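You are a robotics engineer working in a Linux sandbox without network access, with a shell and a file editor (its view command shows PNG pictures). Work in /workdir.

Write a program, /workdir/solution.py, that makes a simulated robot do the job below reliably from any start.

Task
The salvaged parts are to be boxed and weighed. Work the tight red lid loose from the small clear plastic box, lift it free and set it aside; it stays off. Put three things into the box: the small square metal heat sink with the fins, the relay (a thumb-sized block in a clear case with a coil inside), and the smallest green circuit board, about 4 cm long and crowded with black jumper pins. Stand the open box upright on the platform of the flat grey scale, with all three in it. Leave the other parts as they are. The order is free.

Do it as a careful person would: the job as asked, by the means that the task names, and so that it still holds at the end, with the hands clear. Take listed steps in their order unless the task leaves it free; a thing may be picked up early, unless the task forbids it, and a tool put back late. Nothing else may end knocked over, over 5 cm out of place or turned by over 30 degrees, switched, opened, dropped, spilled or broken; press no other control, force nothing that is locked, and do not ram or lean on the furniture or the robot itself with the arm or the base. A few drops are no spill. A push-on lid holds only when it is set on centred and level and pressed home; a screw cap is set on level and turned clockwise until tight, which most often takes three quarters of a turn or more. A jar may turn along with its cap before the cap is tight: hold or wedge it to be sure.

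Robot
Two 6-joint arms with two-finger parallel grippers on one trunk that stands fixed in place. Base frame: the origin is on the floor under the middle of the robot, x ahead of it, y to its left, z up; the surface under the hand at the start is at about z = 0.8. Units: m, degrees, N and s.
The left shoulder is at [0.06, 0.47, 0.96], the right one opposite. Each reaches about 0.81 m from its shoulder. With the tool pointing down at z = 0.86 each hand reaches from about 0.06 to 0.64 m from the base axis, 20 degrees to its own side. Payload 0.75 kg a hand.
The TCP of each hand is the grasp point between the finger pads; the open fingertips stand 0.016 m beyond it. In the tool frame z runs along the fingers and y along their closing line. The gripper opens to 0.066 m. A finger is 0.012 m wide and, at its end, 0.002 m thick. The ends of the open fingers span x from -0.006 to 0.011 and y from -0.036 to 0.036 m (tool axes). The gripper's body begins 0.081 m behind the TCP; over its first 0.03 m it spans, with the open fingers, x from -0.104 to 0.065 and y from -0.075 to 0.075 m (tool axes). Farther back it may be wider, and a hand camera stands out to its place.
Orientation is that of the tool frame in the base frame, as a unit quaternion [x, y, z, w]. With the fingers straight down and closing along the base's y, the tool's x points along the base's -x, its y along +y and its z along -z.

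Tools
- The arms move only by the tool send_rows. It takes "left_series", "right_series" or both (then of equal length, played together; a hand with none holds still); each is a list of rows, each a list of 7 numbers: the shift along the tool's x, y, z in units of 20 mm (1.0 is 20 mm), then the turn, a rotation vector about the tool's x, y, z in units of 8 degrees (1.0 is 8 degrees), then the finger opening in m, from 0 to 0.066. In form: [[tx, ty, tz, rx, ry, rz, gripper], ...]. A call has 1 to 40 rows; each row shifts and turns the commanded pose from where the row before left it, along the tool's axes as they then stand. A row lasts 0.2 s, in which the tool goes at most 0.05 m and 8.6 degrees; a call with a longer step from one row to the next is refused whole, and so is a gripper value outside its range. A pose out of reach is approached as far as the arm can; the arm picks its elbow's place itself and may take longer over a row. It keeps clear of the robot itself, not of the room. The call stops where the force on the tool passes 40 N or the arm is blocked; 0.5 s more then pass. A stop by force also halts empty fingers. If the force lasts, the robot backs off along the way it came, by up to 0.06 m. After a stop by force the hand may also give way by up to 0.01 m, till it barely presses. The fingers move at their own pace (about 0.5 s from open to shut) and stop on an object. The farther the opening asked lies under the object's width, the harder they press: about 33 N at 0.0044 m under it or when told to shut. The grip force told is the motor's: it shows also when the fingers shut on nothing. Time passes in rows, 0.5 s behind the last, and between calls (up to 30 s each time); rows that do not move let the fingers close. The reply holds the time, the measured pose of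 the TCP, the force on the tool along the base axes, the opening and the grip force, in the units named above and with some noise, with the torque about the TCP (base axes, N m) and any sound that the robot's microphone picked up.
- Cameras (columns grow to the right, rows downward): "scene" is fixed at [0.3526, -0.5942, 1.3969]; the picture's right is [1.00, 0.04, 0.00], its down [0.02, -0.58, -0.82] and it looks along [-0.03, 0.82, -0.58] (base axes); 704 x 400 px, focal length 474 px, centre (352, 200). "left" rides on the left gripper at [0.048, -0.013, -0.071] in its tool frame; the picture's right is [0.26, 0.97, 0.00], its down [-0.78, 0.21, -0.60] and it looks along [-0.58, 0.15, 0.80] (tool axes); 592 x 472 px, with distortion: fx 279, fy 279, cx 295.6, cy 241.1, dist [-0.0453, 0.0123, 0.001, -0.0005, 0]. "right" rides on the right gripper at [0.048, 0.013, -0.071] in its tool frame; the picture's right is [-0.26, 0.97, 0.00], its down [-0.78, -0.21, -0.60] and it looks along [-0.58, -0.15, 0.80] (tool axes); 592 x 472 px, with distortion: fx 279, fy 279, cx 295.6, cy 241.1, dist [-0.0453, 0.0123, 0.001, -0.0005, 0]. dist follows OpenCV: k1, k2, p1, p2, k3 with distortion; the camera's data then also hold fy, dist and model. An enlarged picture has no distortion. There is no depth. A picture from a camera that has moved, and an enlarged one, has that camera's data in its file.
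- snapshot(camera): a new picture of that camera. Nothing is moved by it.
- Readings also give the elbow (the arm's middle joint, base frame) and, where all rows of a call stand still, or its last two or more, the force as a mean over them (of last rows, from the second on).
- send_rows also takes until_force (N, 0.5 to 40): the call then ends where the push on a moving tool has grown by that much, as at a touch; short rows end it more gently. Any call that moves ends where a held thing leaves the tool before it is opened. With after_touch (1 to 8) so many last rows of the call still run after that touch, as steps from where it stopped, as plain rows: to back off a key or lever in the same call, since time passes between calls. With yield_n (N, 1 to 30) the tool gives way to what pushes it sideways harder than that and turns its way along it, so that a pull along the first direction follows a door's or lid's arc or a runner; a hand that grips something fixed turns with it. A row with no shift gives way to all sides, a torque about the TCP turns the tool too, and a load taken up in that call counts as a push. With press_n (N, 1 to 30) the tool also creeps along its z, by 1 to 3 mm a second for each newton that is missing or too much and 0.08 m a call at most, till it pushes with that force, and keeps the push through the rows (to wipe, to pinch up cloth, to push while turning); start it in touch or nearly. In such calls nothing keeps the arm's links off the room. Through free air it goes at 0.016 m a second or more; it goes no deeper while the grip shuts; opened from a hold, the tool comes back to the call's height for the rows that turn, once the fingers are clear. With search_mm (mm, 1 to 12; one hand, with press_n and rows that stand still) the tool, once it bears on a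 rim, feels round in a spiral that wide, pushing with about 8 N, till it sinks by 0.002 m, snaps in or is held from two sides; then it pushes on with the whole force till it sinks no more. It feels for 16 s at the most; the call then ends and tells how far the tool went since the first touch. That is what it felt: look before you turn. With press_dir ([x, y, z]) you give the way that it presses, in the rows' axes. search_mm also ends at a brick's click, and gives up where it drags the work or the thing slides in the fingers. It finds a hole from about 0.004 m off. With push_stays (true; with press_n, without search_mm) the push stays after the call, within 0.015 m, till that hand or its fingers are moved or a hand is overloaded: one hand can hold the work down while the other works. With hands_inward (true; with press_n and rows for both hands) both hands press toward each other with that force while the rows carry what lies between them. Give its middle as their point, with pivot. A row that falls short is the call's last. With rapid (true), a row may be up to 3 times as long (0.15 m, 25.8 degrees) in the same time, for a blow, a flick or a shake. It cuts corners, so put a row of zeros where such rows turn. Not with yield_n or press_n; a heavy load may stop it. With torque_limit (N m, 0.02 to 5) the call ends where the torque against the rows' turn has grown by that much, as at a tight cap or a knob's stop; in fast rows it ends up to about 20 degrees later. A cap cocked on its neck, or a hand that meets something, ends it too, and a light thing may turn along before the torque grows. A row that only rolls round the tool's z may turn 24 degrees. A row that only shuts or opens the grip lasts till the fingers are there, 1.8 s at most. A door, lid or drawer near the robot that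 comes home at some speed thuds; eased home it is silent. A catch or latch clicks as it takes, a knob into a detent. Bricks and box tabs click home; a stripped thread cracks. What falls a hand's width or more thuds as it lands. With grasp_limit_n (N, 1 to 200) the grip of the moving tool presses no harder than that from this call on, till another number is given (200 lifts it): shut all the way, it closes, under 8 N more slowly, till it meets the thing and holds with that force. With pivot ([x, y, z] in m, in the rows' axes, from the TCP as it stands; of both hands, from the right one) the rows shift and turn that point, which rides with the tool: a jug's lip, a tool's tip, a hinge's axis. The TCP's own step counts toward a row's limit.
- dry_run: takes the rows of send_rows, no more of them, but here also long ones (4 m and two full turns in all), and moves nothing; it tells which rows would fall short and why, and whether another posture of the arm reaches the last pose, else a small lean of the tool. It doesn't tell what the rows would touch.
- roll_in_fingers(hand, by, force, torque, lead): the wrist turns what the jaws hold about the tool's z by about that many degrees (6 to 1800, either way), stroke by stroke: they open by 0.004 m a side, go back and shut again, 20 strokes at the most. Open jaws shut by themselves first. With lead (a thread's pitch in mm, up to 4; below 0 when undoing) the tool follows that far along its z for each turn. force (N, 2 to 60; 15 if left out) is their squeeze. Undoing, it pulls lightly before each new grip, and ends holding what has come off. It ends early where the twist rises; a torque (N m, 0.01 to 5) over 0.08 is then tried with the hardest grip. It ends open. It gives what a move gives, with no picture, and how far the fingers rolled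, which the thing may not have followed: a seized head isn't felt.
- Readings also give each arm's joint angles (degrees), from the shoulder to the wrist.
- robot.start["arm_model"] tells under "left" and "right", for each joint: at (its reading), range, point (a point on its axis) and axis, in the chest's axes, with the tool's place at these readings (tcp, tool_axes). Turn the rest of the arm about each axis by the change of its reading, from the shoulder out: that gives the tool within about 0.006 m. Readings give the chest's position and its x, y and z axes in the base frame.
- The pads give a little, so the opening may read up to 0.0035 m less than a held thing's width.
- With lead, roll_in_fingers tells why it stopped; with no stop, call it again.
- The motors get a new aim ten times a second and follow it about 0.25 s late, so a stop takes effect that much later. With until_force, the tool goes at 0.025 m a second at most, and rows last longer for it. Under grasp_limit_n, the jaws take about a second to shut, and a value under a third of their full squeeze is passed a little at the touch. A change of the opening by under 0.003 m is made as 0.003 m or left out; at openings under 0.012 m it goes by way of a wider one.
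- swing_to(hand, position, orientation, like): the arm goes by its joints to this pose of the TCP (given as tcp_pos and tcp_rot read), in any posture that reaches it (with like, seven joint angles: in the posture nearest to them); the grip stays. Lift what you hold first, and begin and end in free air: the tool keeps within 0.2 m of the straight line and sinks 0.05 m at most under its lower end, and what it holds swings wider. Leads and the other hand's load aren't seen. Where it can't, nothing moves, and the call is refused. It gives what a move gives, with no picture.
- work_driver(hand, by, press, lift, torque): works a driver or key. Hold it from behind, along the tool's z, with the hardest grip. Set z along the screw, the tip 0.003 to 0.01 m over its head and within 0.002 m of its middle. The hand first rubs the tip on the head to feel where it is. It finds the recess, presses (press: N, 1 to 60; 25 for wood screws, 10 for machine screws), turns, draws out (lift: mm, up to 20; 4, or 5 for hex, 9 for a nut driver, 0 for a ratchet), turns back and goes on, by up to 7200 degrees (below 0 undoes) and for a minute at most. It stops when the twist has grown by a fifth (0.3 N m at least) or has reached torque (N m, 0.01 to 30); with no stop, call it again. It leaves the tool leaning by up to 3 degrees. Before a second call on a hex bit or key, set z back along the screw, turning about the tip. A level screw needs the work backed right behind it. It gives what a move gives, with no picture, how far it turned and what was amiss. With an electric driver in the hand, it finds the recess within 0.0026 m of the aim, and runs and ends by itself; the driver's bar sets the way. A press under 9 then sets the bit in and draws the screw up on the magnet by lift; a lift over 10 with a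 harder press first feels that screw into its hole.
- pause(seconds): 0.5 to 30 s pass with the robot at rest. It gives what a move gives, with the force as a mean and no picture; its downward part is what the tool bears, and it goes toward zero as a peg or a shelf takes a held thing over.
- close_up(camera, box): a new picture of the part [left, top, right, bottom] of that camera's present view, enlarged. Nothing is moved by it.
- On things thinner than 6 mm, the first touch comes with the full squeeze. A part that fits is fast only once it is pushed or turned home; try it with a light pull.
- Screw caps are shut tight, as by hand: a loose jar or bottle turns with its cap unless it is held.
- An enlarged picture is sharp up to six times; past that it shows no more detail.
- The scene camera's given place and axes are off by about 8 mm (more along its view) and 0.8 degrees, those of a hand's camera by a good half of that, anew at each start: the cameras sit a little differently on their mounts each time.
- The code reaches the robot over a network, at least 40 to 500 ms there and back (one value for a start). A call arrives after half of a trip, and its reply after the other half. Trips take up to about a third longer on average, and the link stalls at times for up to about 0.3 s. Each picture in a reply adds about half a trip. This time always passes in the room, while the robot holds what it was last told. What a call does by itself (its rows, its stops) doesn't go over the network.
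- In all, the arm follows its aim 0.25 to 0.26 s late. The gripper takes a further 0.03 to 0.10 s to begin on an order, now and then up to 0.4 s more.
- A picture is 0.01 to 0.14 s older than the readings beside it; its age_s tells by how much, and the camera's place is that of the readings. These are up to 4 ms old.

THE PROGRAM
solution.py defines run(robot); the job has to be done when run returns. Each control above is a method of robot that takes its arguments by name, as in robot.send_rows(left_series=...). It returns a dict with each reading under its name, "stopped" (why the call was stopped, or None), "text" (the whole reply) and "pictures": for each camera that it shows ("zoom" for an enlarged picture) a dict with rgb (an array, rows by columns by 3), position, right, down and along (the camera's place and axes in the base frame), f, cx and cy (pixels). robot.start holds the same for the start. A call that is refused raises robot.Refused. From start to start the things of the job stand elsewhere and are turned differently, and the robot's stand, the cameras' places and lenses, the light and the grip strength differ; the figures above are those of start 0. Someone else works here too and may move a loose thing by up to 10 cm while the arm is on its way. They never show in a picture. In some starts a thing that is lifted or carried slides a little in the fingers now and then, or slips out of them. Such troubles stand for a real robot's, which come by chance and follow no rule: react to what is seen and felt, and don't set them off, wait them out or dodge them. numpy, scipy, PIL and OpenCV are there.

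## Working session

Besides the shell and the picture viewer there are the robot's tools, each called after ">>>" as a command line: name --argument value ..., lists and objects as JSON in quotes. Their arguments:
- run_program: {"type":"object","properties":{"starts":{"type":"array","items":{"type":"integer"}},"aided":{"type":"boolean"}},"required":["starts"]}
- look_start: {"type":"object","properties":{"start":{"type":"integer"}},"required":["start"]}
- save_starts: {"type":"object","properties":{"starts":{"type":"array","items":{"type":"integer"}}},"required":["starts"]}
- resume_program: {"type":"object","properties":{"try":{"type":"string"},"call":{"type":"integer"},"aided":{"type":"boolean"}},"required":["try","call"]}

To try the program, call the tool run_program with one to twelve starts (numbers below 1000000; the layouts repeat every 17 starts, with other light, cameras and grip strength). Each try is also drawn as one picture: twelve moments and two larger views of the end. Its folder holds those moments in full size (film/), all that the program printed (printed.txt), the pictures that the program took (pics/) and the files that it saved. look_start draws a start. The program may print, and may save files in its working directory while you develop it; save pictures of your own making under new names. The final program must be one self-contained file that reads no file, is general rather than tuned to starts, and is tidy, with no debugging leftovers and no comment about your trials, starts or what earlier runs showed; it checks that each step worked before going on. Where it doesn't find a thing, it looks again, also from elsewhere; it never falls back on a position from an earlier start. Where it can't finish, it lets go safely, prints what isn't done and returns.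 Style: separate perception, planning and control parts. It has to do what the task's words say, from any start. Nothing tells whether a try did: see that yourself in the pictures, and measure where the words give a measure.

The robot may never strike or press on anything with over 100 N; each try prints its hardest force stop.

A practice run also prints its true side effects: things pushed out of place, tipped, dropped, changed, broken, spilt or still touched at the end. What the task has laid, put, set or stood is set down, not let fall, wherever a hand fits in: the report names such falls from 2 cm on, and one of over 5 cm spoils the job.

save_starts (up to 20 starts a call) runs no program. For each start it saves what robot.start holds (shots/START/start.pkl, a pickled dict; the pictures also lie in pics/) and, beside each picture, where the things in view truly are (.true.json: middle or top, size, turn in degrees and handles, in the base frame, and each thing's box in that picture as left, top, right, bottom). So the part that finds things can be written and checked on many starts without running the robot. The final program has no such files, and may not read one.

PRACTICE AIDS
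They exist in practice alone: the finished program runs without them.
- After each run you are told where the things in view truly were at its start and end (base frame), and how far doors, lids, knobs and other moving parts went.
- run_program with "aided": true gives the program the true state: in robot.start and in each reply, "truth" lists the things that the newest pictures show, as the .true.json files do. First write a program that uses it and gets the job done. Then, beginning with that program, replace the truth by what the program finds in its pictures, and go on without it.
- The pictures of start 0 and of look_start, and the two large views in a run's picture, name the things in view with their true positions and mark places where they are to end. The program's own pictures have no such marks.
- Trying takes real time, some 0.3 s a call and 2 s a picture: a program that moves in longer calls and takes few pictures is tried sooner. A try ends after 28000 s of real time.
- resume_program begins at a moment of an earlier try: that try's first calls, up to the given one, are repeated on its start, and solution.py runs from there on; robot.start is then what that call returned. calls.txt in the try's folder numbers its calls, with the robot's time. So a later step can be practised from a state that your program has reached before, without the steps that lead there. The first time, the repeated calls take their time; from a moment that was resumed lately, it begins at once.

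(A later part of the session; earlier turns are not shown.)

```bash
cd /workdir && ls dev dev/src && wc -l dev/src/* && cat dev/mk.sh && cat dev/src/f_job.py
```

```text
dev:
a.png
arms.py
b.png
ba.py
ba2.py
ba3.py
e1.py
e10.py
e11.py
e12.py
e13.py
e14.py
e15.py
e16.py
e17.py
e18.py
e19.py
e2.py
e20.py
e3.py
e4.py
e5.py
e6.py
e7.py
e7b.py
e8.py
e9.py
ev.py
fake.py
fit2.py
fitfinger.py
fitshape.py
fric.py
fric2.py
harness.py
lg.sh
lib0.py
lib1.py
m1.png
m2.png
mk.sh
mont.py
neg.py
nom.py
ov.py
plot.py
rig.py
shape.pkl
show.py
show_truth.py
spy.py
src
stub.py
t1.py
t2.py
t3.py
t4.py
t5.py
t6.py
t_cal.py
t_kin.py
vw.py

dev/src:
a_geometry.py
b_camera.py
c_things.py
d_planning.py
e_control.py
f_job.py
  157 dev/src/a_geometry.py
  249 dev/src/b_camera.py
  352 dev/src/c_things.py
  200 dev/src/d_planning.py
  185 dev/src/e_control.py
  331 dev/src/f_job.py
 1474 total
#!/bin/bash
cd /workdir; cat dev/src/*.py "$@" > solution.py; python3 -c "import ast;ast.parse(open('solution.py').read())"
# ======================================================================================
# The job
# ======================================================================================

class Job:
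    """The steps of the job. Each starts from what it sees, and raises Trouble if it did not work."""

    def __init__(self, robot):
        self.link = Link(robot)
        self.mishaps = (Trouble, robot.Refused)
        self.arms = self.left, self.right = Arm(self.link, "left"), Arm(self.link, "right")
        self.busy = self.left
        self.lid = Thing("lid", find_lid, [BENCH, BENCH - FLAP_FOOT], 0.2, None)
        self.box = Thing("box", find_box, [BENCH, BENCH + 0.009, BENCH + 0.018], 0.2, 0.21)
        self.scale = Thing("scale", find_scale, [BENCH], 0.27, None)
        self.relay = Thing("relay", find_relay, [BENCH + 0.002], 0.18, 0.19)
        self.board = Thing("circuit board", find_board, [BENCH + 0.002], 0.18, 0.19)
        self.heat_sink = Thing("heat sink", find_heat_sink, [BENCH], 0.18, 0.19)
        # Two parts lie at the ends of the box's floor, and the heat sink across them.
        self.places = {self.relay: [0, -0.024, 0.003], self.board: [0, 0.024, 0.003], self.heat_sink: [0, 0, 0.023]}
        self.boxed = set()
        self.bench_views = []
        self.bench = None
        self.wedgings = itertools.cycle(WEDGINGS)

    # ---- getting about -----------------------------------------------------------------

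    def park(self, arm):
        goal = pose([0.33, arm.side * 0.42, 1.08], aim(0, 90))
        if np.linalg.norm(arm.pose[:3, 3] - goal[:3, 3]) > 0.03:
            arm.rise()
            arm.grip = OPEN
            arm.travel(goal)

    def bring(self, arm, goal, alone=True):
        """Take a hand to a pose by way of the travelling height, the other arm making room."""
        if alone:
            self.park(self.right if arm is self.left else self.left)
            self.busy = arm
        arm.rise()
        arm.travel(at_height(goal, max(goal[2, 3], CLEAR)))
        if goal[2, 3] < CLEAR and arm.move(goal, step=0.015):
            raise Trouble(f"the {arm.name} hand met something on its way down")

    def clear_hands(self):
        """Put back what is still held, and lift both hands clear."""
        for arm in self.arms:
            if arm.load:
                self.bring(arm, at_height(arm.load.taken_at, CLEAR), alone=False)
                arm.move(arm.load.taken_at, step=0.008, free=False)
                arm.release(arm.width + 0.012)
            arm.rise()
            arm.fingers(OPEN)

    # ---- looking -----------------------------------------------------------------------

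    def look_round(self):
        """See roughly where the box is, with the fixed camera or else with the hands' cameras."""
        ahead = np.array([0.42, 0.0, BENCH])
        scene = View(self.link.call("snapshot", camera="scene")["pictures"]["scene"])
        if not self.lid.spot_in(scene, ahead, 0.6, 0.8, [BENCH]):
            self.find(self.lid, ahead, 0.4, 0.8)

    def calibrate(self):
        """Learn where the cameras sit on the hands and how far the joint readings are off."""
        for arm in self.arms:
            arm.travel(pose([0.45, arm.side * 0.37, 1.39], aim(-arm.side * 14, 0)))
            mount = mount_from_fingers(arm.look(), arm.model.mount)
            if mount is not None:
                arm.model.mount = mount
        for arm in self.arms:
            self.park(arm)
        self.look_round()
        middle = np.r_[self.lid.pose[:2, 3], BENCH]
        shots, self.bench_views = [], []
        for index, arm in enumerate(self.arms):
            for goal in survey_poses(arm.model, middle, arm.side, 8):
                self.bring(arm, goal)
                self.bench_views.append(arm.look())
                shots.append((index, arm.joints(), BenchMarks(self.bench_views[-1], middle + [0, arm.side * 0.05, 0])))
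        if min(calibrate([arm.model for arm in self.arms], shots)) < 5:
            raise Trouble("the views of the bench do not agree")
        for view, (index, q, _) in zip(self.bench_views, shots):
            view.pose = self.arms[index].model.camera(q)

    def view_of(self, spot, height, span=None, swing=0.0):
        """A view of a spot on the bench from whichever hand suits; None if neither can see it."""
        spot = np.r_[spot[:2], BENCH]
        for arm in sorted(self.arms, key=lambda arm: -arm.side * (spot[1] + 0.05) - 0.15 * (arm is self.busy)):
            goal = viewpoint(arm.model, spot, height, -arm.side * swing)
            if goal is not None:
                arm.grip = OPEN
                self.bring(arm, goal)
                return arm.look(spot + UP * 0.02, span) if span else arm.look()
        return None

    def find(self, thing, near=None, radius=0.15, clarity=1.0):
        """Look for a thing where it was last seen, or `near` there, and then all round."""
        centre = thing.pose[:3, 3] if near is None else near
        for spot, swing in search_spots(centre, radius):
            view = self.view_of(spot, thing.height, thing.span, swing)
            if view is None:
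                continue
            if thing in self.places:
                for other in self.places:
                    if other is not thing and other.pose is None:
                        other.spot_in(view, spot, 0.12)
            if thing.spot_in(view, spot, 0.12 if thing.span else 0.25, clarity):
                if distance(thing.pose, spot) > 0.04:
                    view = self.view_of(thing.pose[:3, 3], thing.height, thing.span)
                    if view is not None and not thing.spot_in(view, thing.pose[:3, 3], 0.03, 0.85 * clarity):
                        continue
                return
        raise Trouble(f"the {thing.name} is not to be seen")

    def confirm(self, arm, thing, span=None, tolerance=0.006):
        """Check from close by that a thing lies as expected. Returns by how much it seems shifted."""
        expected = thing.pose
        view = arm.look(thing.middle(), span) if span else arm.look()
        if not thing.spot_in(view, expected[:3, 3], 0.04, 0.7, [expected[2, 3]]):
            raise Trouble(f"the {thing.name} is no longer where it was")
        seen, thing.pose = thing.pose, expected
        turned = wrapped(yaw_of(seen) - yaw_of(expected), 90 if thing is self.heat_sink else 180)
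        if distance(seen, expected[:3, 3]) > tolerance or abs(turned) > 12:
            thing.pose = seen
            raise Trouble(f"the {thing.name} has been moved")
        return np.r_[seen[:2, 3] - expected[:2, 3], 0]

    # ---- the lid -----------------------------------------------------------------------

    def lid_is_loose(self):
        sounds = " ".join(self.link.sounds)
        return sounds.rfind("pop") > sounds.rfind("snap")

    def loosen_lid(self):
        """Wedge the box between both hands: one holds the tub while the other ramps up under a flap."""
        box = self.lid.pose
        end, height = next(self.wedgings)
        holder, wedge = self.arms[::end]
        holder.grip = OPEN
        self.bring(holder, end_pose(box, end, 0.085, 0.022, 45))
        wedge.grip = 0.036
        self.bring(wedge, end_pose(box, -end, 0.092, 0.06, 48), alone=False)
        self.confirm(wedge, self.lid, tolerance=0.009)
        wedge.move(end_pose(box, -end, 0.09, height, 48), step=0.015)
        holder.move(end_pose(box, end, 0.053, 0.022, 45), step=0.01, within=0.002)
        wedge.move(end_pose(box, -end, 0.06, height, 48), step=0.01, free=False)
        for away in np.arange(0.048, 0.022, -0.005):
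            if self.lid_is_loose() or holder.move(end_pose(box, end, away, 0.022, 45), free=False):
                break
        wedge.move(end_pose(box, -end, 0.095, 0.024, 48), step=0.01)
        holder.move(end_pose(box, end, 0.085, 0.024, 45), step=0.01)
        for arm in self.arms:
            arm.rise()
        if not self.lid_is_loose():
            raise Trouble("the lid did not come loose")

    def lid_lies_aside(self):
        lies_flat = self.lid.pose[2, 3] < BENCH - 0.025 and self.lid.pose[2, 2] > 0.99
        return lies_flat and self.bench is not None and self.bench.at(self.lid.pose[:3, 3]) > 0.06

    def set_lid_aside(self):
        options = ((arm, start, grasp, lid_rest(arm.model, self.bench, self.lid.pose, grasp, self.box.pose))
                   for start, grasp in flap_grasps(self.lid.pose) for arm in self.arms
                   if within_reach(arm.model, start, grasp))
        arm, start, grasp, rest = first((option for option in options if option[3] is not None),
                                        "the lid cannot be taken to a free place")
        arm.grip = OPEN
        self.bring(arm, start)
        self.confirm(arm, self.lid, tolerance=0.009)
        arm.move(grasp, step=0.01, within=0.002)
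        try:
            arm.take(self.lid, 0.043, 0.056)
        except Trouble:
            arm.move(start, step=0.01)
            raise
        if not self.lid_is_loose():
            arm.release(OPEN)
            arm.move(start, step=0.01)
            raise Trouble("the lid has snapped shut again")
        height = max(grasp[2, 3], BENCH + 0.05) + 0.03
        arm.move(at_height(grasp, height), step=0.008)
        arm.move(at_height(rest, height))
        arm.move(rest, step=0.01, free=False)
        arm.release(OPEN)
        arm.move(shifted(arm.pose, UP * 0.012 - 0.02 * unit(rest[:3, 2] * [1, 1, 0])))

    def open_box(self):
        if self.bench is None or not self.lid_is_loose():
            beside = self.lid.pose[:3, 3] + [-0.03, 0.22, 0]
            self.bench = FreeBench(self.bench_views + [self.view_of(beside, 0.27)], beside)
        self.find(self.lid)
        if not self.lid_is_loose():
            self.loosen_lid()
            self.find(self.lid)
        if self.box.pose is None:
            self.box.pose = at_height(self.lid.pose, BENCH)
        if not self.lid_lies_aside():
            self.set_lid_aside()
            self.find(self.lid)
            if not self.lid_lies_aside():
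                raise Trouble("the lid does not lie clear on the bench")
        self.find(self.box)

    # ---- the parts ---------------------------------------------------------------------

    def pick(self, part):
        """Take hold of a part and lift it. Returns the arm that holds it."""
        options = [(cost + 10 * (arm is self.right), arm, grasp, width) for arm in self.arms
                   for cost, grasp, width in part_grasps(arm.model, part, 80 if part is self.relay else 18)]
        _, arm, grasp, width = first(sorted(options, key=lambda option: option[0]), f"the {part.name} is out of reach")
        arm.grip = OPEN
        self.bring(arm, shifted(grasp, UP * (min(part.size[2], 0.021) + 0.008)))
        shift = self.confirm(arm, part, 0.12)
        grasp, part.pose = shifted(grasp, shift), shifted(part.pose, shift)
        arm.fingers(width + 0.017)
        arm.move(grasp, step=0.008, within=0.0025, free=False)
        arm.take(part, width - 0.006, width + 0.009)
        arm.rise()
        return arm

    def lower_into_box(self, arm, part):
        in_hand = arm.load.in_hand.copy()
        in_hand[1, 3] = 0
        goal = release_pose(arm.model, self.box.pose, part.size, in_hand, arm.width + 0.001, self.places[part])
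        if goal is None:
            raise Trouble(f"the box is out of reach with the {part.name}")
        self.bring(arm, at_height(goal, self.box.pose[2, 3] + 0.088))
        arm.move(shifted(goal, self.confirm(arm, self.box, tolerance=0.008) / 2), step=0.008, free=False)
        arm.release(arm.width + 0.007)
        arm.rise()

    def is_over_box(self, part):
        x, y, _ = apply(inverse(self.box.pose), part.middle())
        return abs(x) < BOX_SIZE[0] / 2 and abs(y) < BOX_SIZE[1] / 2

    def shows_in_box(self, part):
        """Look into the box for a part, and round it. A part let go over it that is not outside is in it."""
        self.find(self.box)
        view = self.busy.look(self.box.middle(), self.box.span)
        floor = self.box.pose[:3, 3] + UP * 0.003
        was_over = self.is_over_box(part)
        if part.spot_in(view, floor, 0.035, 0.8, [floor[2], floor[2] + 0.02]):
            return self.is_over_box(part)
        return self.is_over_box(part) if part.spot_in(view, floor, 0.12) else was_over

    def box_part(self, part):
        if part.pose is None:
            self.find(part, self.box.pose[:3, 3] + [0.1, 0.08, 0], 0.5)
        elif distance(part.pose, self.box.middle()) < 0.09 and self.shows_in_box(part):
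            return
        else:
            self.find(part)
        self.lower_into_box(self.pick(part), part)
        if not self.shows_in_box(part):
            raise Trouble(f"the {part.name} is not in the box")

    # ---- the scale ---------------------------------------------------------------------

    def box_is_on_pan(self):
        x, y, z = apply(inverse(self.scale.pose), self.box.pose[:3, 3]) - PAN
        return abs(x) < 0.02 and abs(y) < 0.025 and abs(z) < 0.005

    def weigh(self):
        if self.scale.pose is None:
            seen = any(self.scale.spot_in(view, self.box.middle(), 0.4) for view in self.bench_views[::-1])
            self.find(self.scale, None if seen else self.box.middle(), 0.5)
        self.find(self.box)
        if self.box_is_on_pan():
            return
        pan = apply(self.scale.pose, PAN)
        options = ((arm, grasp, goal) for grasp in wall_grasps(self.box.pose) for arm in self.arms
                   if within_reach(arm.model, grasp) for goal in set_down_poses(arm.model, self.box.pose, grasp, pan))
        arm, grasp, goal = first(options, "no arm can carry the box to the scale")
        arm.grip = OPEN
        self.bring(arm, shifted(grasp, UP * 0.033))
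        self.confirm(arm, self.box)
        arm.fingers(0.02)
        arm.move(grasp, step=0.008, within=0.0025)
        arm.take(self.box, 0.002, 0.012)
        height = goal[2, 3] + 0.02
        arm.move(at_height(grasp, height), step=0.008)
        arm.move(at_height(goal, height), step=0.015)
        arm.move(shifted(goal, UP * -0.002), step=0.005, free=False)
        arm.release(0.02)
        arm.move(shifted(goal, UP * 0.04), step=0.01)
        self.find(self.box, clarity=0.85)
        if not self.box_is_on_pan():
            raise Trouble("the box does not stand on the pan")

    # ---- the whole ---------------------------------------------------------------------

    def persist(self, tries, step, *arguments):
        """Try a step until it works. Returns whether it did."""
        for _ in range(tries):
            try:
                step(*arguments)
                return True
            except self.mishaps as mishap:
                print(f"Setback: {mishap}.")
            try:
                self.clear_hands()
            except self.mishaps as mishap:
                print(f"Setback: {mishap}.")
        return False

    def work(self):
        """Do the job. Returns what is left undone."""
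        if not (self.persist(2, self.calibrate) and self.persist(7, self.open_box)):
            return ["the box is not open, filled or weighed"]
        undone = [f"the {part.name} is not in the box" for part in self.places if not self.persist(6, self.box_part, part)]
        if not self.persist(5, self.weigh):
            undone.append("the box is not on the scale")
        return undone


WEDGINGS = [(1, 0.021), (1, 0.024), (-1, 0.021)]


def first(options, otherwise):
    for option in options:
        return option
    raise Trouble(otherwise)


def run(robot):
    job = Job(robot)
    undone = job.work()
    for arm in job.arms:
        job.persist(2, job.park, arm)
    print("Not done: " + "; ".join(undone) + "." if undone else "Done.")
```

```bash
cd /workdir && cat dev/src/e_control.py dev/src/d_planning.py
```

```text
# ======================================================================================
# Control
# ======================================================================================

Load = collections.namedtuple("Load", "thing in_hand width taken_at")


class Link:
    """The robot, its newest readings and the sounds heard so far."""

    def __init__(self, robot):
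        self.robot = robot
        self.readings = dict(robot.start)
        self.sounds = []

    def call(self, tool, **arguments):
        reply = getattr(self.robot, tool)(**arguments)
        self.readings.update(reply)
        self.sounds += [line for line in reply["text"].splitlines() if line.startswith("heard")]
        return reply


class Arm:
    """One arm, moved in true base coordinates with its sag and friction allowed for."""

    SAG = np.radians([0, -1.55, -0.8, -4.0, -3.0, 0])
    FRICTION = np.radians([0.12, 0.43, 0.45, 0.13, 0.2, 0.2])
    LOAD_FRICTION = np.radians([0, 0.8, 0, 0, 0, 0])
    CREEP = np.radians([0.06, 0.14, 0.17, 0.13, 0.16, 0.16])

    def __init__(self, link, name):
        self.link, self.name = link, name
        self.side = 1 if name == "left" else -1
        start = link.readings
        chest = pose(start["chest position"], Rotation.from_matrix(np.transpose(start["chest axes"])).as_matrix())
        self.chain = Chain(start["arm_model"][name], chest)
        self.model = HandModel(self.chain, inverse(self.chain.tool) @ camera_pose(start["pictures"][name]))
        self.grip = OPEN
        self.load = None
        self.sense = np.zeros(6)
        self.command = self.command_for(self.joints())

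    def reading(self, what):
        return self.link.readings[f"{self.name}_{what}"]

    @property
    def width(self):
        return self.reading("gripper_width")

    @property
    def pose(self):
        return self.model.tool(self.joints())

    def joints(self):
        """The joint angles, as the mean of their own reading and that of the tool's pose."""
        read = np.radians(self.reading("joint angles"))[Chain.JOINTS]
        tool = pose(self.reading("tcp_pos"), Rotation.from_quat(self.reading("tcp_rot")).as_matrix())
        solved = self.chain.solve(tool, read)
        return read if solved is None else (read + solved) / 2

    def command_for(self, q):
        """The commanded pose under which the joints, turning as they last did, stop at q."""
        load = self.chain.load(q)
        return self.chain.forward(q + self.SAG * load + self.sense * (self.FRICTION + self.LOAD_FRICTION * abs(load)))

    def look(self, around=None, span=None):
        """A picture from the hand's camera; with `around`, enlarged to about `span` metres there."""
        if around is None:
            picture = self.link.call("snapshot", camera=self.name)["pictures"][self.name]
            return self.placed(picture)
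        whole = View(self.link.robot.start["pictures"][self.name])
        whole.pose = self.model.camera(self.joints())
        size = np.array(whole.rgb.shape[1::-1])
        half = size / size[1] * whole.focal * span / 2 / np.linalg.norm(around - whole.pose[:3, 3])
        half = np.clip(half, size / 12, size / 2)
        middle = np.clip(whole.project(around)[0], half, size - half)
        box = [int(v) for v in np.r_[middle - half, middle + half]]
        return self.placed(self.link.call("close_up", camera=self.name, box=box)["pictures"]["zoom"])

    def placed(self, picture):
        """The picture as a view with the camera's true pose and the fingers masked."""
        view = View(picture)
        view.pose = self.model.camera(self.joints())
        view.hidden = finger_mask(view, self.model.mount, self.width)
        if self.load and self.load.thing.size[1] < OPEN:
            view.cover(apply(self.pose @ self.load.in_hand, corners_of(self.load.thing.size)))
        return view

    def send(self, commands, **options):
        """Play commanded poses as rows. Returns why the robot stopped, or None."""
        steps = [step for A, B in zip([self.command] + commands, commands) for step in between(A, B, 0.045, 8.3)]
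        for first in range(0, len(steps), 40):
            rows = []
            for step in steps[first:first + 40]:
                change = inverse(self.command) @ step
                rows.append([*change[:3, 3] / 0.02, *np.degrees(turn_vector(change[:3, :3])) / 8, self.grip])
                self.command = step
            series = {self.name + "_series": np.array(rows).tolist()}
            stopped = self.link.call("send_rows", **series, **options)["stopped"]
            if stopped:
                self.command = self.command_for(self.joints())
            self.check_load()
            if stopped:
                return stopped
        return None

    def check_load(self):
        """Make sure that what the hand holds is still there; else note where it fell."""
        if self.load and self.width < 0.35 * self.load.width:
            thing, fell = self.load.thing, self.pose @ self.load.in_hand
            thing.pose, self.load = flat_pose(*fell[:2, 3], yaw_of(fell), thing.levels[0]), None
            raise Trouble(f"the {thing.name} slipped out of the fingers")

    def follow(self, path, free=True, **options):
        """Take the tool along true poses. In free air the command is then tied to the readings anew."""
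        q = turning_point = self.joints()
        commands = []
        for goal in path:
            q = self.chain.solve(goal, q + self.model.offsets)
            if q is None:
                raise Trouble(f"the {self.name} arm cannot reach {goal[:3, 3].round(3)}")
            q = q - self.model.offsets
            moved = ((q - turning_point) * self.sense > 0) | (abs(q - turning_point) > np.radians(0.1))
            self.sense = np.where(moved, np.sign(q - turning_point), self.sense)
            turning_point = np.where(moved, q, turning_point)
            commands.append(self.command_for(q - self.sense * self.CREEP * (len(path) < 3)))
        stopped = self.send(commands, **options)
        if free:
            self.command = self.command_for(self.joints())
        return stopped

    def move(self, goal, step=0.02, within=None, free=True):
        """Go straight to a pose, easing in and out; with `within`, correct till it is that near."""
        for _ in range(1 if within is None else 4):
            start = self.pose
            change = difference(start, goal)
            count = len(between(start, goal, step, 250 * step)) + 1
            stopped = self.follow([nudged(start, change * share) for share in eased(count)], free)
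            if stopped or within is None or np.linalg.norm(difference(self.pose, goal)[:3]) < within:
                return stopped
        return None

    def travel(self, goal):
        """Go straight through free air, the hand turning the way that suits the joints."""
        end = reach(self.model, goal, 25)
        if end is None:
            raise Trouble(f"the {self.name} arm cannot reach {goal[:3, 3].round(3)}")
        for _ in range(3):
            start, q = self.pose, self.joints() + self.model.offsets
            count = int(max(np.linalg.norm(difference(start, goal)[:3]) / 0.03, np.degrees(abs(end - q)).max() / 6)) + 2
            path = [pose(start[:3, 3] + (goal - start)[:3, 3] * share, self.chain.forward(q + (end - q) * share)[:3, :3])
                    for share in eased(count)]
            if not self.follow(path):
                return
        raise Trouble(f"the {self.name} arm is blocked")

    def rise(self):
        if self.pose[2, 3] < CLEAR - 0.008:
            self.move(at_height(self.pose, CLEAR), step=0.015)

    def fingers(self, opening):
        self.grip, self.load = min(opening, OPEN), None
        self.send([self.command] * 4)

    def take(self, thing, least, most):
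        """Shut the fingers on a thing that should be between `least` and `most` wide there."""
        opening = self.grip
        self.fingers(0.0)
        if not least < self.width < most:
            self.fingers(opening)
            raise Trouble(f"the fingers missed the {thing.name}")
        self.load = Load(thing, inverse(self.pose) @ thing.pose, self.width, self.pose)

    def release(self, opening):
        """Open the fingers and note where the held thing now is."""
        thing, stands = self.load.thing, self.pose @ self.load.in_hand
        thing.pose = flat_pose(*stands[:2, 3], yaw_of(stands), stands[2, 3])
        self.fingers(opening)


def eased(count):
    shares = np.arange(1, count + 1) / count
    return shares - 0.12 * np.sin(2 * np.pi * shares)


# ======================================================================================
# Planning
# ======================================================================================

def reach(model, goal, stretch=40.0):
    """The true joint angles for a tool pose if the arm holds it with ease, else None.

    Ease means a bent wrist and an elbow that is `stretch` degrees or more from its limit of reach.
    """
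    chain = model.chain
    wrist = goal[:3, 3] - 0.2 * goal[:3, 2] - chain.points[1]
    if np.linalg.norm(wrist) > 0.605:
        return None
    waist = np.arctan2(wrist[1], wrist[0]) * chain.axes[0][2]
    q = np.r_[waist, np.radians([25, 75, 0, 60, 0])]
    for joint in (3, 5):
        trials = [np.r_[q[:joint], angle, q[joint + 1:]] for angle in np.radians([0, -70, 70, -140, 140])]
        column = 2 if joint == 3 else 1
        q = max(trials, key=lambda trial: chain.forward(trial)[:3, column] @ goal[:3, column])
    q = chain.solve(goal, q)
    if q is None:
        return None
    elbow, forearm, wrist_bend, roll = np.degrees(q[2:])
    return q if stretch <= elbow <= 145 and abs(forearm) < 120 and 20 < wrist_bend < 120 and abs(roll) < 165 else None


def looking_at(model, spot, height, axes):
    """The tool pose that puts the camera `height` over a spot, which shows above the fingertips."""
    sight = unit(axes @ (model.mount[:3, 2] - 0.25 * model.mount[:3, 1]))
    camera = spot - sight * height / -sight[2] if sight[2] < -0.3 else spot + UP
    return pose(camera - axes @ model.mount[:3, 3], axes)


def survey_poses(model, middle, side, count):
    """Views of the bench around `middle` in postures that differ as much as they can."""
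    options = []
    for along, height, heading, pitch, roll in itertools.product(
            (-0.03, 0.1) if side > 0 else (0.05, -0.1), (0.17, 0.25), (0, 45, 90), (60, 85), (-35, 35)):
        spot = np.r_[middle[:2] + [-0.06, along], BENCH]
        axes = aim(-side * heading, pitch, roll)
        goal = looking_at(model, spot, height, axes)
        q = reach(model, goal, 50)
        if q is not None and goal[2, 3] > BENCH + 0.11 and q[2] < np.radians(125):
            options.append((q, goal))
    chosen = options[:1]
    while len(chosen) < min(count, len(options)):
        chosen.append(max(options, key=lambda option: min(
            np.linalg.norm((option[0] - q) * [2, 2, 1.5, 1, 1, 0.6]) for q, _ in chosen)))
    return [goal for _, goal in sorted(chosen, key=lambda option: option[0][5])]


FINGERTIP = np.array([[-0.006, 0, 0.016], [0.011, 0, 0.016]])
CLEAR = BENCH + 0.1


def bearing(model, point):
    """The heading from the arm's shoulder to a point."""
    x, y = (point - model.chain.points[1])[:2]
    return np.degrees(np.arctan2(y, x))


def within_reach(model, *goals, stretch=38.0):
    """Whether the arm holds these poses with ease, and can rise from them to the travelling height."""
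    return all(reach(model, goal, stretch) is not None
               and reach(model, at_height(goal, max(goal[2, 3], CLEAR)), 30) is not None for goal in goals)


def viewpoint(model, spot, height, swing=0.0):
    """A tool pose with a view of the spot, as steep as the arm's reach allows; None if there is none."""
    for pitch in (85, 75, 65, 55):
        goal = looking_at(model, spot, height, aim(bearing(model, spot) + swing, pitch))
        if goal[2, 3] > CLEAR - 0.005 and reach(model, goal, 45) is not None:
            return goal
    return None


def search_spots(centre, radius):
    """Where to look for something near `centre`, the nearest first, as (spot, swing of the view)."""
    grid = [centre + [0.13 * i, 0.13 * j + 0.065 * (i % 2), 0] for i in range(-3, 4) for j in range(-5, 6)]
    grid = [spot for spot in grid if np.linalg.norm(spot - centre) < radius and 0.25 < spot[0] < 0.7]
    grid.sort(key=lambda spot: np.linalg.norm(spot - centre))
    return [(centre, 0), (centre, 40)] + [(spot, 0) for spot in grid[1:]]


def part_grasps(model, part, crosswise):
    """Grasps of a part across its sides, as (cost, tool pose, width); `crosswise` is the cost of taking its ends."""
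    depth = max(0.0025, part.size[2] - 0.02)
    for quarter, skew in itertools.product(range(4), (0, -10, 10, -20, 20)):
        heading = yaw_of(part.pose) + 90 * (quarter + 1) + skew
        off_line = abs(wrapped(heading - bearing(model, part.middle())))
        for pitch in range(90, 37, -4) if off_line < 120 else ():
            axes = aim(heading, pitch)
            position = part.pose[:3, 3] - axes @ [0.003, 0, 0.008]
            position[2] = part.pose[2, 3] + depth - (FINGERTIP @ axes[2]).min()
            grasp, width = pose(position, axes), part.size[quarter % 2]
            if within_reach(model, grasp):
                ends = crosswise * (width > 0.03)
                yield 90 - pitch + 2.5 * abs(skew) + 0.15 * off_line + ends, grasp, width
                break


def room_in_box(points, end):
    """How far points in the box's frame can shift towards one end before the first meets a wall."""
    x, y, z = points[points[:, 2] < 0.055].T
    if (abs(x) > 0.034 + 0.13 * z).any():
        return -np.inf
    return (np.minimum(0.051 + 0.13 * z, 0.057 + 0.186 * z - abs(x)) - end * y).min()


def release_pose(model, box, size, in_hand, width, place):
    """The tool pose that holds a part as near over `place` (box frame) as the fingers allow; or None.

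    The fingers open along the box's long axis, where there is room for them.
    """
    heading = bearing(model, box[:3, 3]) - yaw_of(box)
    heading -= wrapped(heading, 180)
    fingers = np.vstack([finger_outline(width + 0.004, side) for side in (-1, 1)])
    options = []
    for pitch, lean, aside in itertools.product(range(90, 57, -4), range(0, 360, 30), (0, -0.004, 0.004, 0.008)):
        if pitch == 90 and lean:
            continue
        axes = aim(lean, pitch, lean - heading)
        corners, outline = apply(pose([0, 0, 0], axes) @ in_hand, corners_of(size)), fingers @ axes.T
        shift = np.r_[[aside, 0] - corners.mean(0)[:2], place[2] + 0.001 - min(corners[:, 2].min(), outline[:, 2].min())]
        rooms = {side: room_in_box(np.vstack([corners, outline]) + shift, side) for side in (-1, 1)}
        if rooms[-1] + rooms[1] > 0:
            along = np.clip(place[1], -rooms[-1], rooms[1])
            tilt = np.degrees(np.arccos(min(1, axes[2] @ in_hand[:3, 2])))
            cost = 1000 * abs(along - place[1]) + 300 * abs(aside) + 0.13 * tilt + 0.1 * (90 - pitch)
            options.append((cost, box @ pose(shift + [0, along, 0], axes)))
    return next((goal for _, goal in sorted(options, key=lambda option: option[0]) if within_reach(model, goal)), None)


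def end_pose(box, end, away, height, pitch):
    """A tool pose at one end of the box (+1 or -1), with the fingers pointing at it."""
    return box @ pose([0, end * away, height], aim(-90 * end, pitch))


def flap_grasps(lid):
    """Grasps of the lid by the side edges of a flap, each with the pose to start from."""
    for pitch, end in itertools.product((42, 50, 36), (1, -1)):
        start, grasp = end_pose(lid, end, 0.095, 0.056, pitch), end_pose(lid, end, 0.071, 0.05, pitch)
        lift = UP * max(0, BENCH + 0.002 - apply(grasp, FINGERTIP)[:, 2].min())
        yield shifted(start, lift), shifted(grasp, lift)


def wall_grasps(box):
    """Pinches of a long wall of the open box, leaning as the wall does, the steepest first."""
    for wall, pitch, end in itertools.product((-1, 1), (78, 70, 62, 55, 48, 43), (-1, 1)):
        yield box @ pose([wall * 0.0385, 0, 0.046], turn([0, np.radians(11 * wall), 0]) @ aim(-90 * end, pitch))


def set_down_poses(model, held, grasp, spot):
    """Tool poses that stand a held thing level on a spot, turned as little as the reach allows."""
    for swing in sorted(range(-75, 76, 15), key=abs):
        goal = pose(spot, about_z(yaw_of(held) + swing)) @ inverse(held) @ grasp
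        if within_reach(model, goal, stretch=42):
            yield goal


class FreeBench:
    """How far each place on the bench is from anything that is not bare bench top.

    The last of the views has the final word on what it shows.
    """

    CELL = 0.004
    HAND = np.array([[0, -0.04, 0.01], [0, 0.04, 0.01], [0, -0.045, -0.025], [0, 0.045, -0.025], [0.048, 0, -0.07]])

    def __init__(self, views, middle):
        bare = False
        for view in views:
            self.top = top = TopView(view, middle, 0.6, BENCH, self.CELL)
            seen = top.seen & (top.grain < 0.005)
            blue = seen & is_bench(top.rgb, 1)
            bare = np.where(seen & (view is views[-1]) & (top.grain < 0.002), blue, bare | blue)
        bare = grown(grown(bare, 1), -1)
        self.room = cv2.distanceTransform(np.pad(np.uint8(bare[1:-1, 1:-1]), 1), cv2.DIST_L2, 5) * self.CELL

    def at(self, points):
        """The least room at any of these points."""
        column, row = np.clip(self.top.cells(points).round().astype(int), 0, len(self.room) - 1).T
        return self.room[row, column].min()

    def spots(self, room):
        """Places on a coarse grid with at least this much room around them."""
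        return self.top.place(np.argwhere(self.room[::4, ::4] >= room)[:, ::-1] * 4)


def lid_rest(model, bench, lid, grasp, box):
    """A tool pose that lays the held lid on free bench, not far off and with room for the hand; or None."""
    spots = [spot for spot in bench.spots(0.08) if distance(box, spot) > 0.17]
    for spot in sorted(spots, key=lambda spot: distance(lid, spot) - 4 * min(bench.at(spot), 0.11)):
        for goal in set_down_poses(model, lid, grasp, spot - UP * FLAP_FOOT):
            goal = shifted(goal, UP * max(0, BENCH + 0.001 - apply(goal, FINGERTIP)[:, 2].min()))
            if bench.at(apply(goal, bench.HAND)) > 0.025:
                return goal
    return None
```

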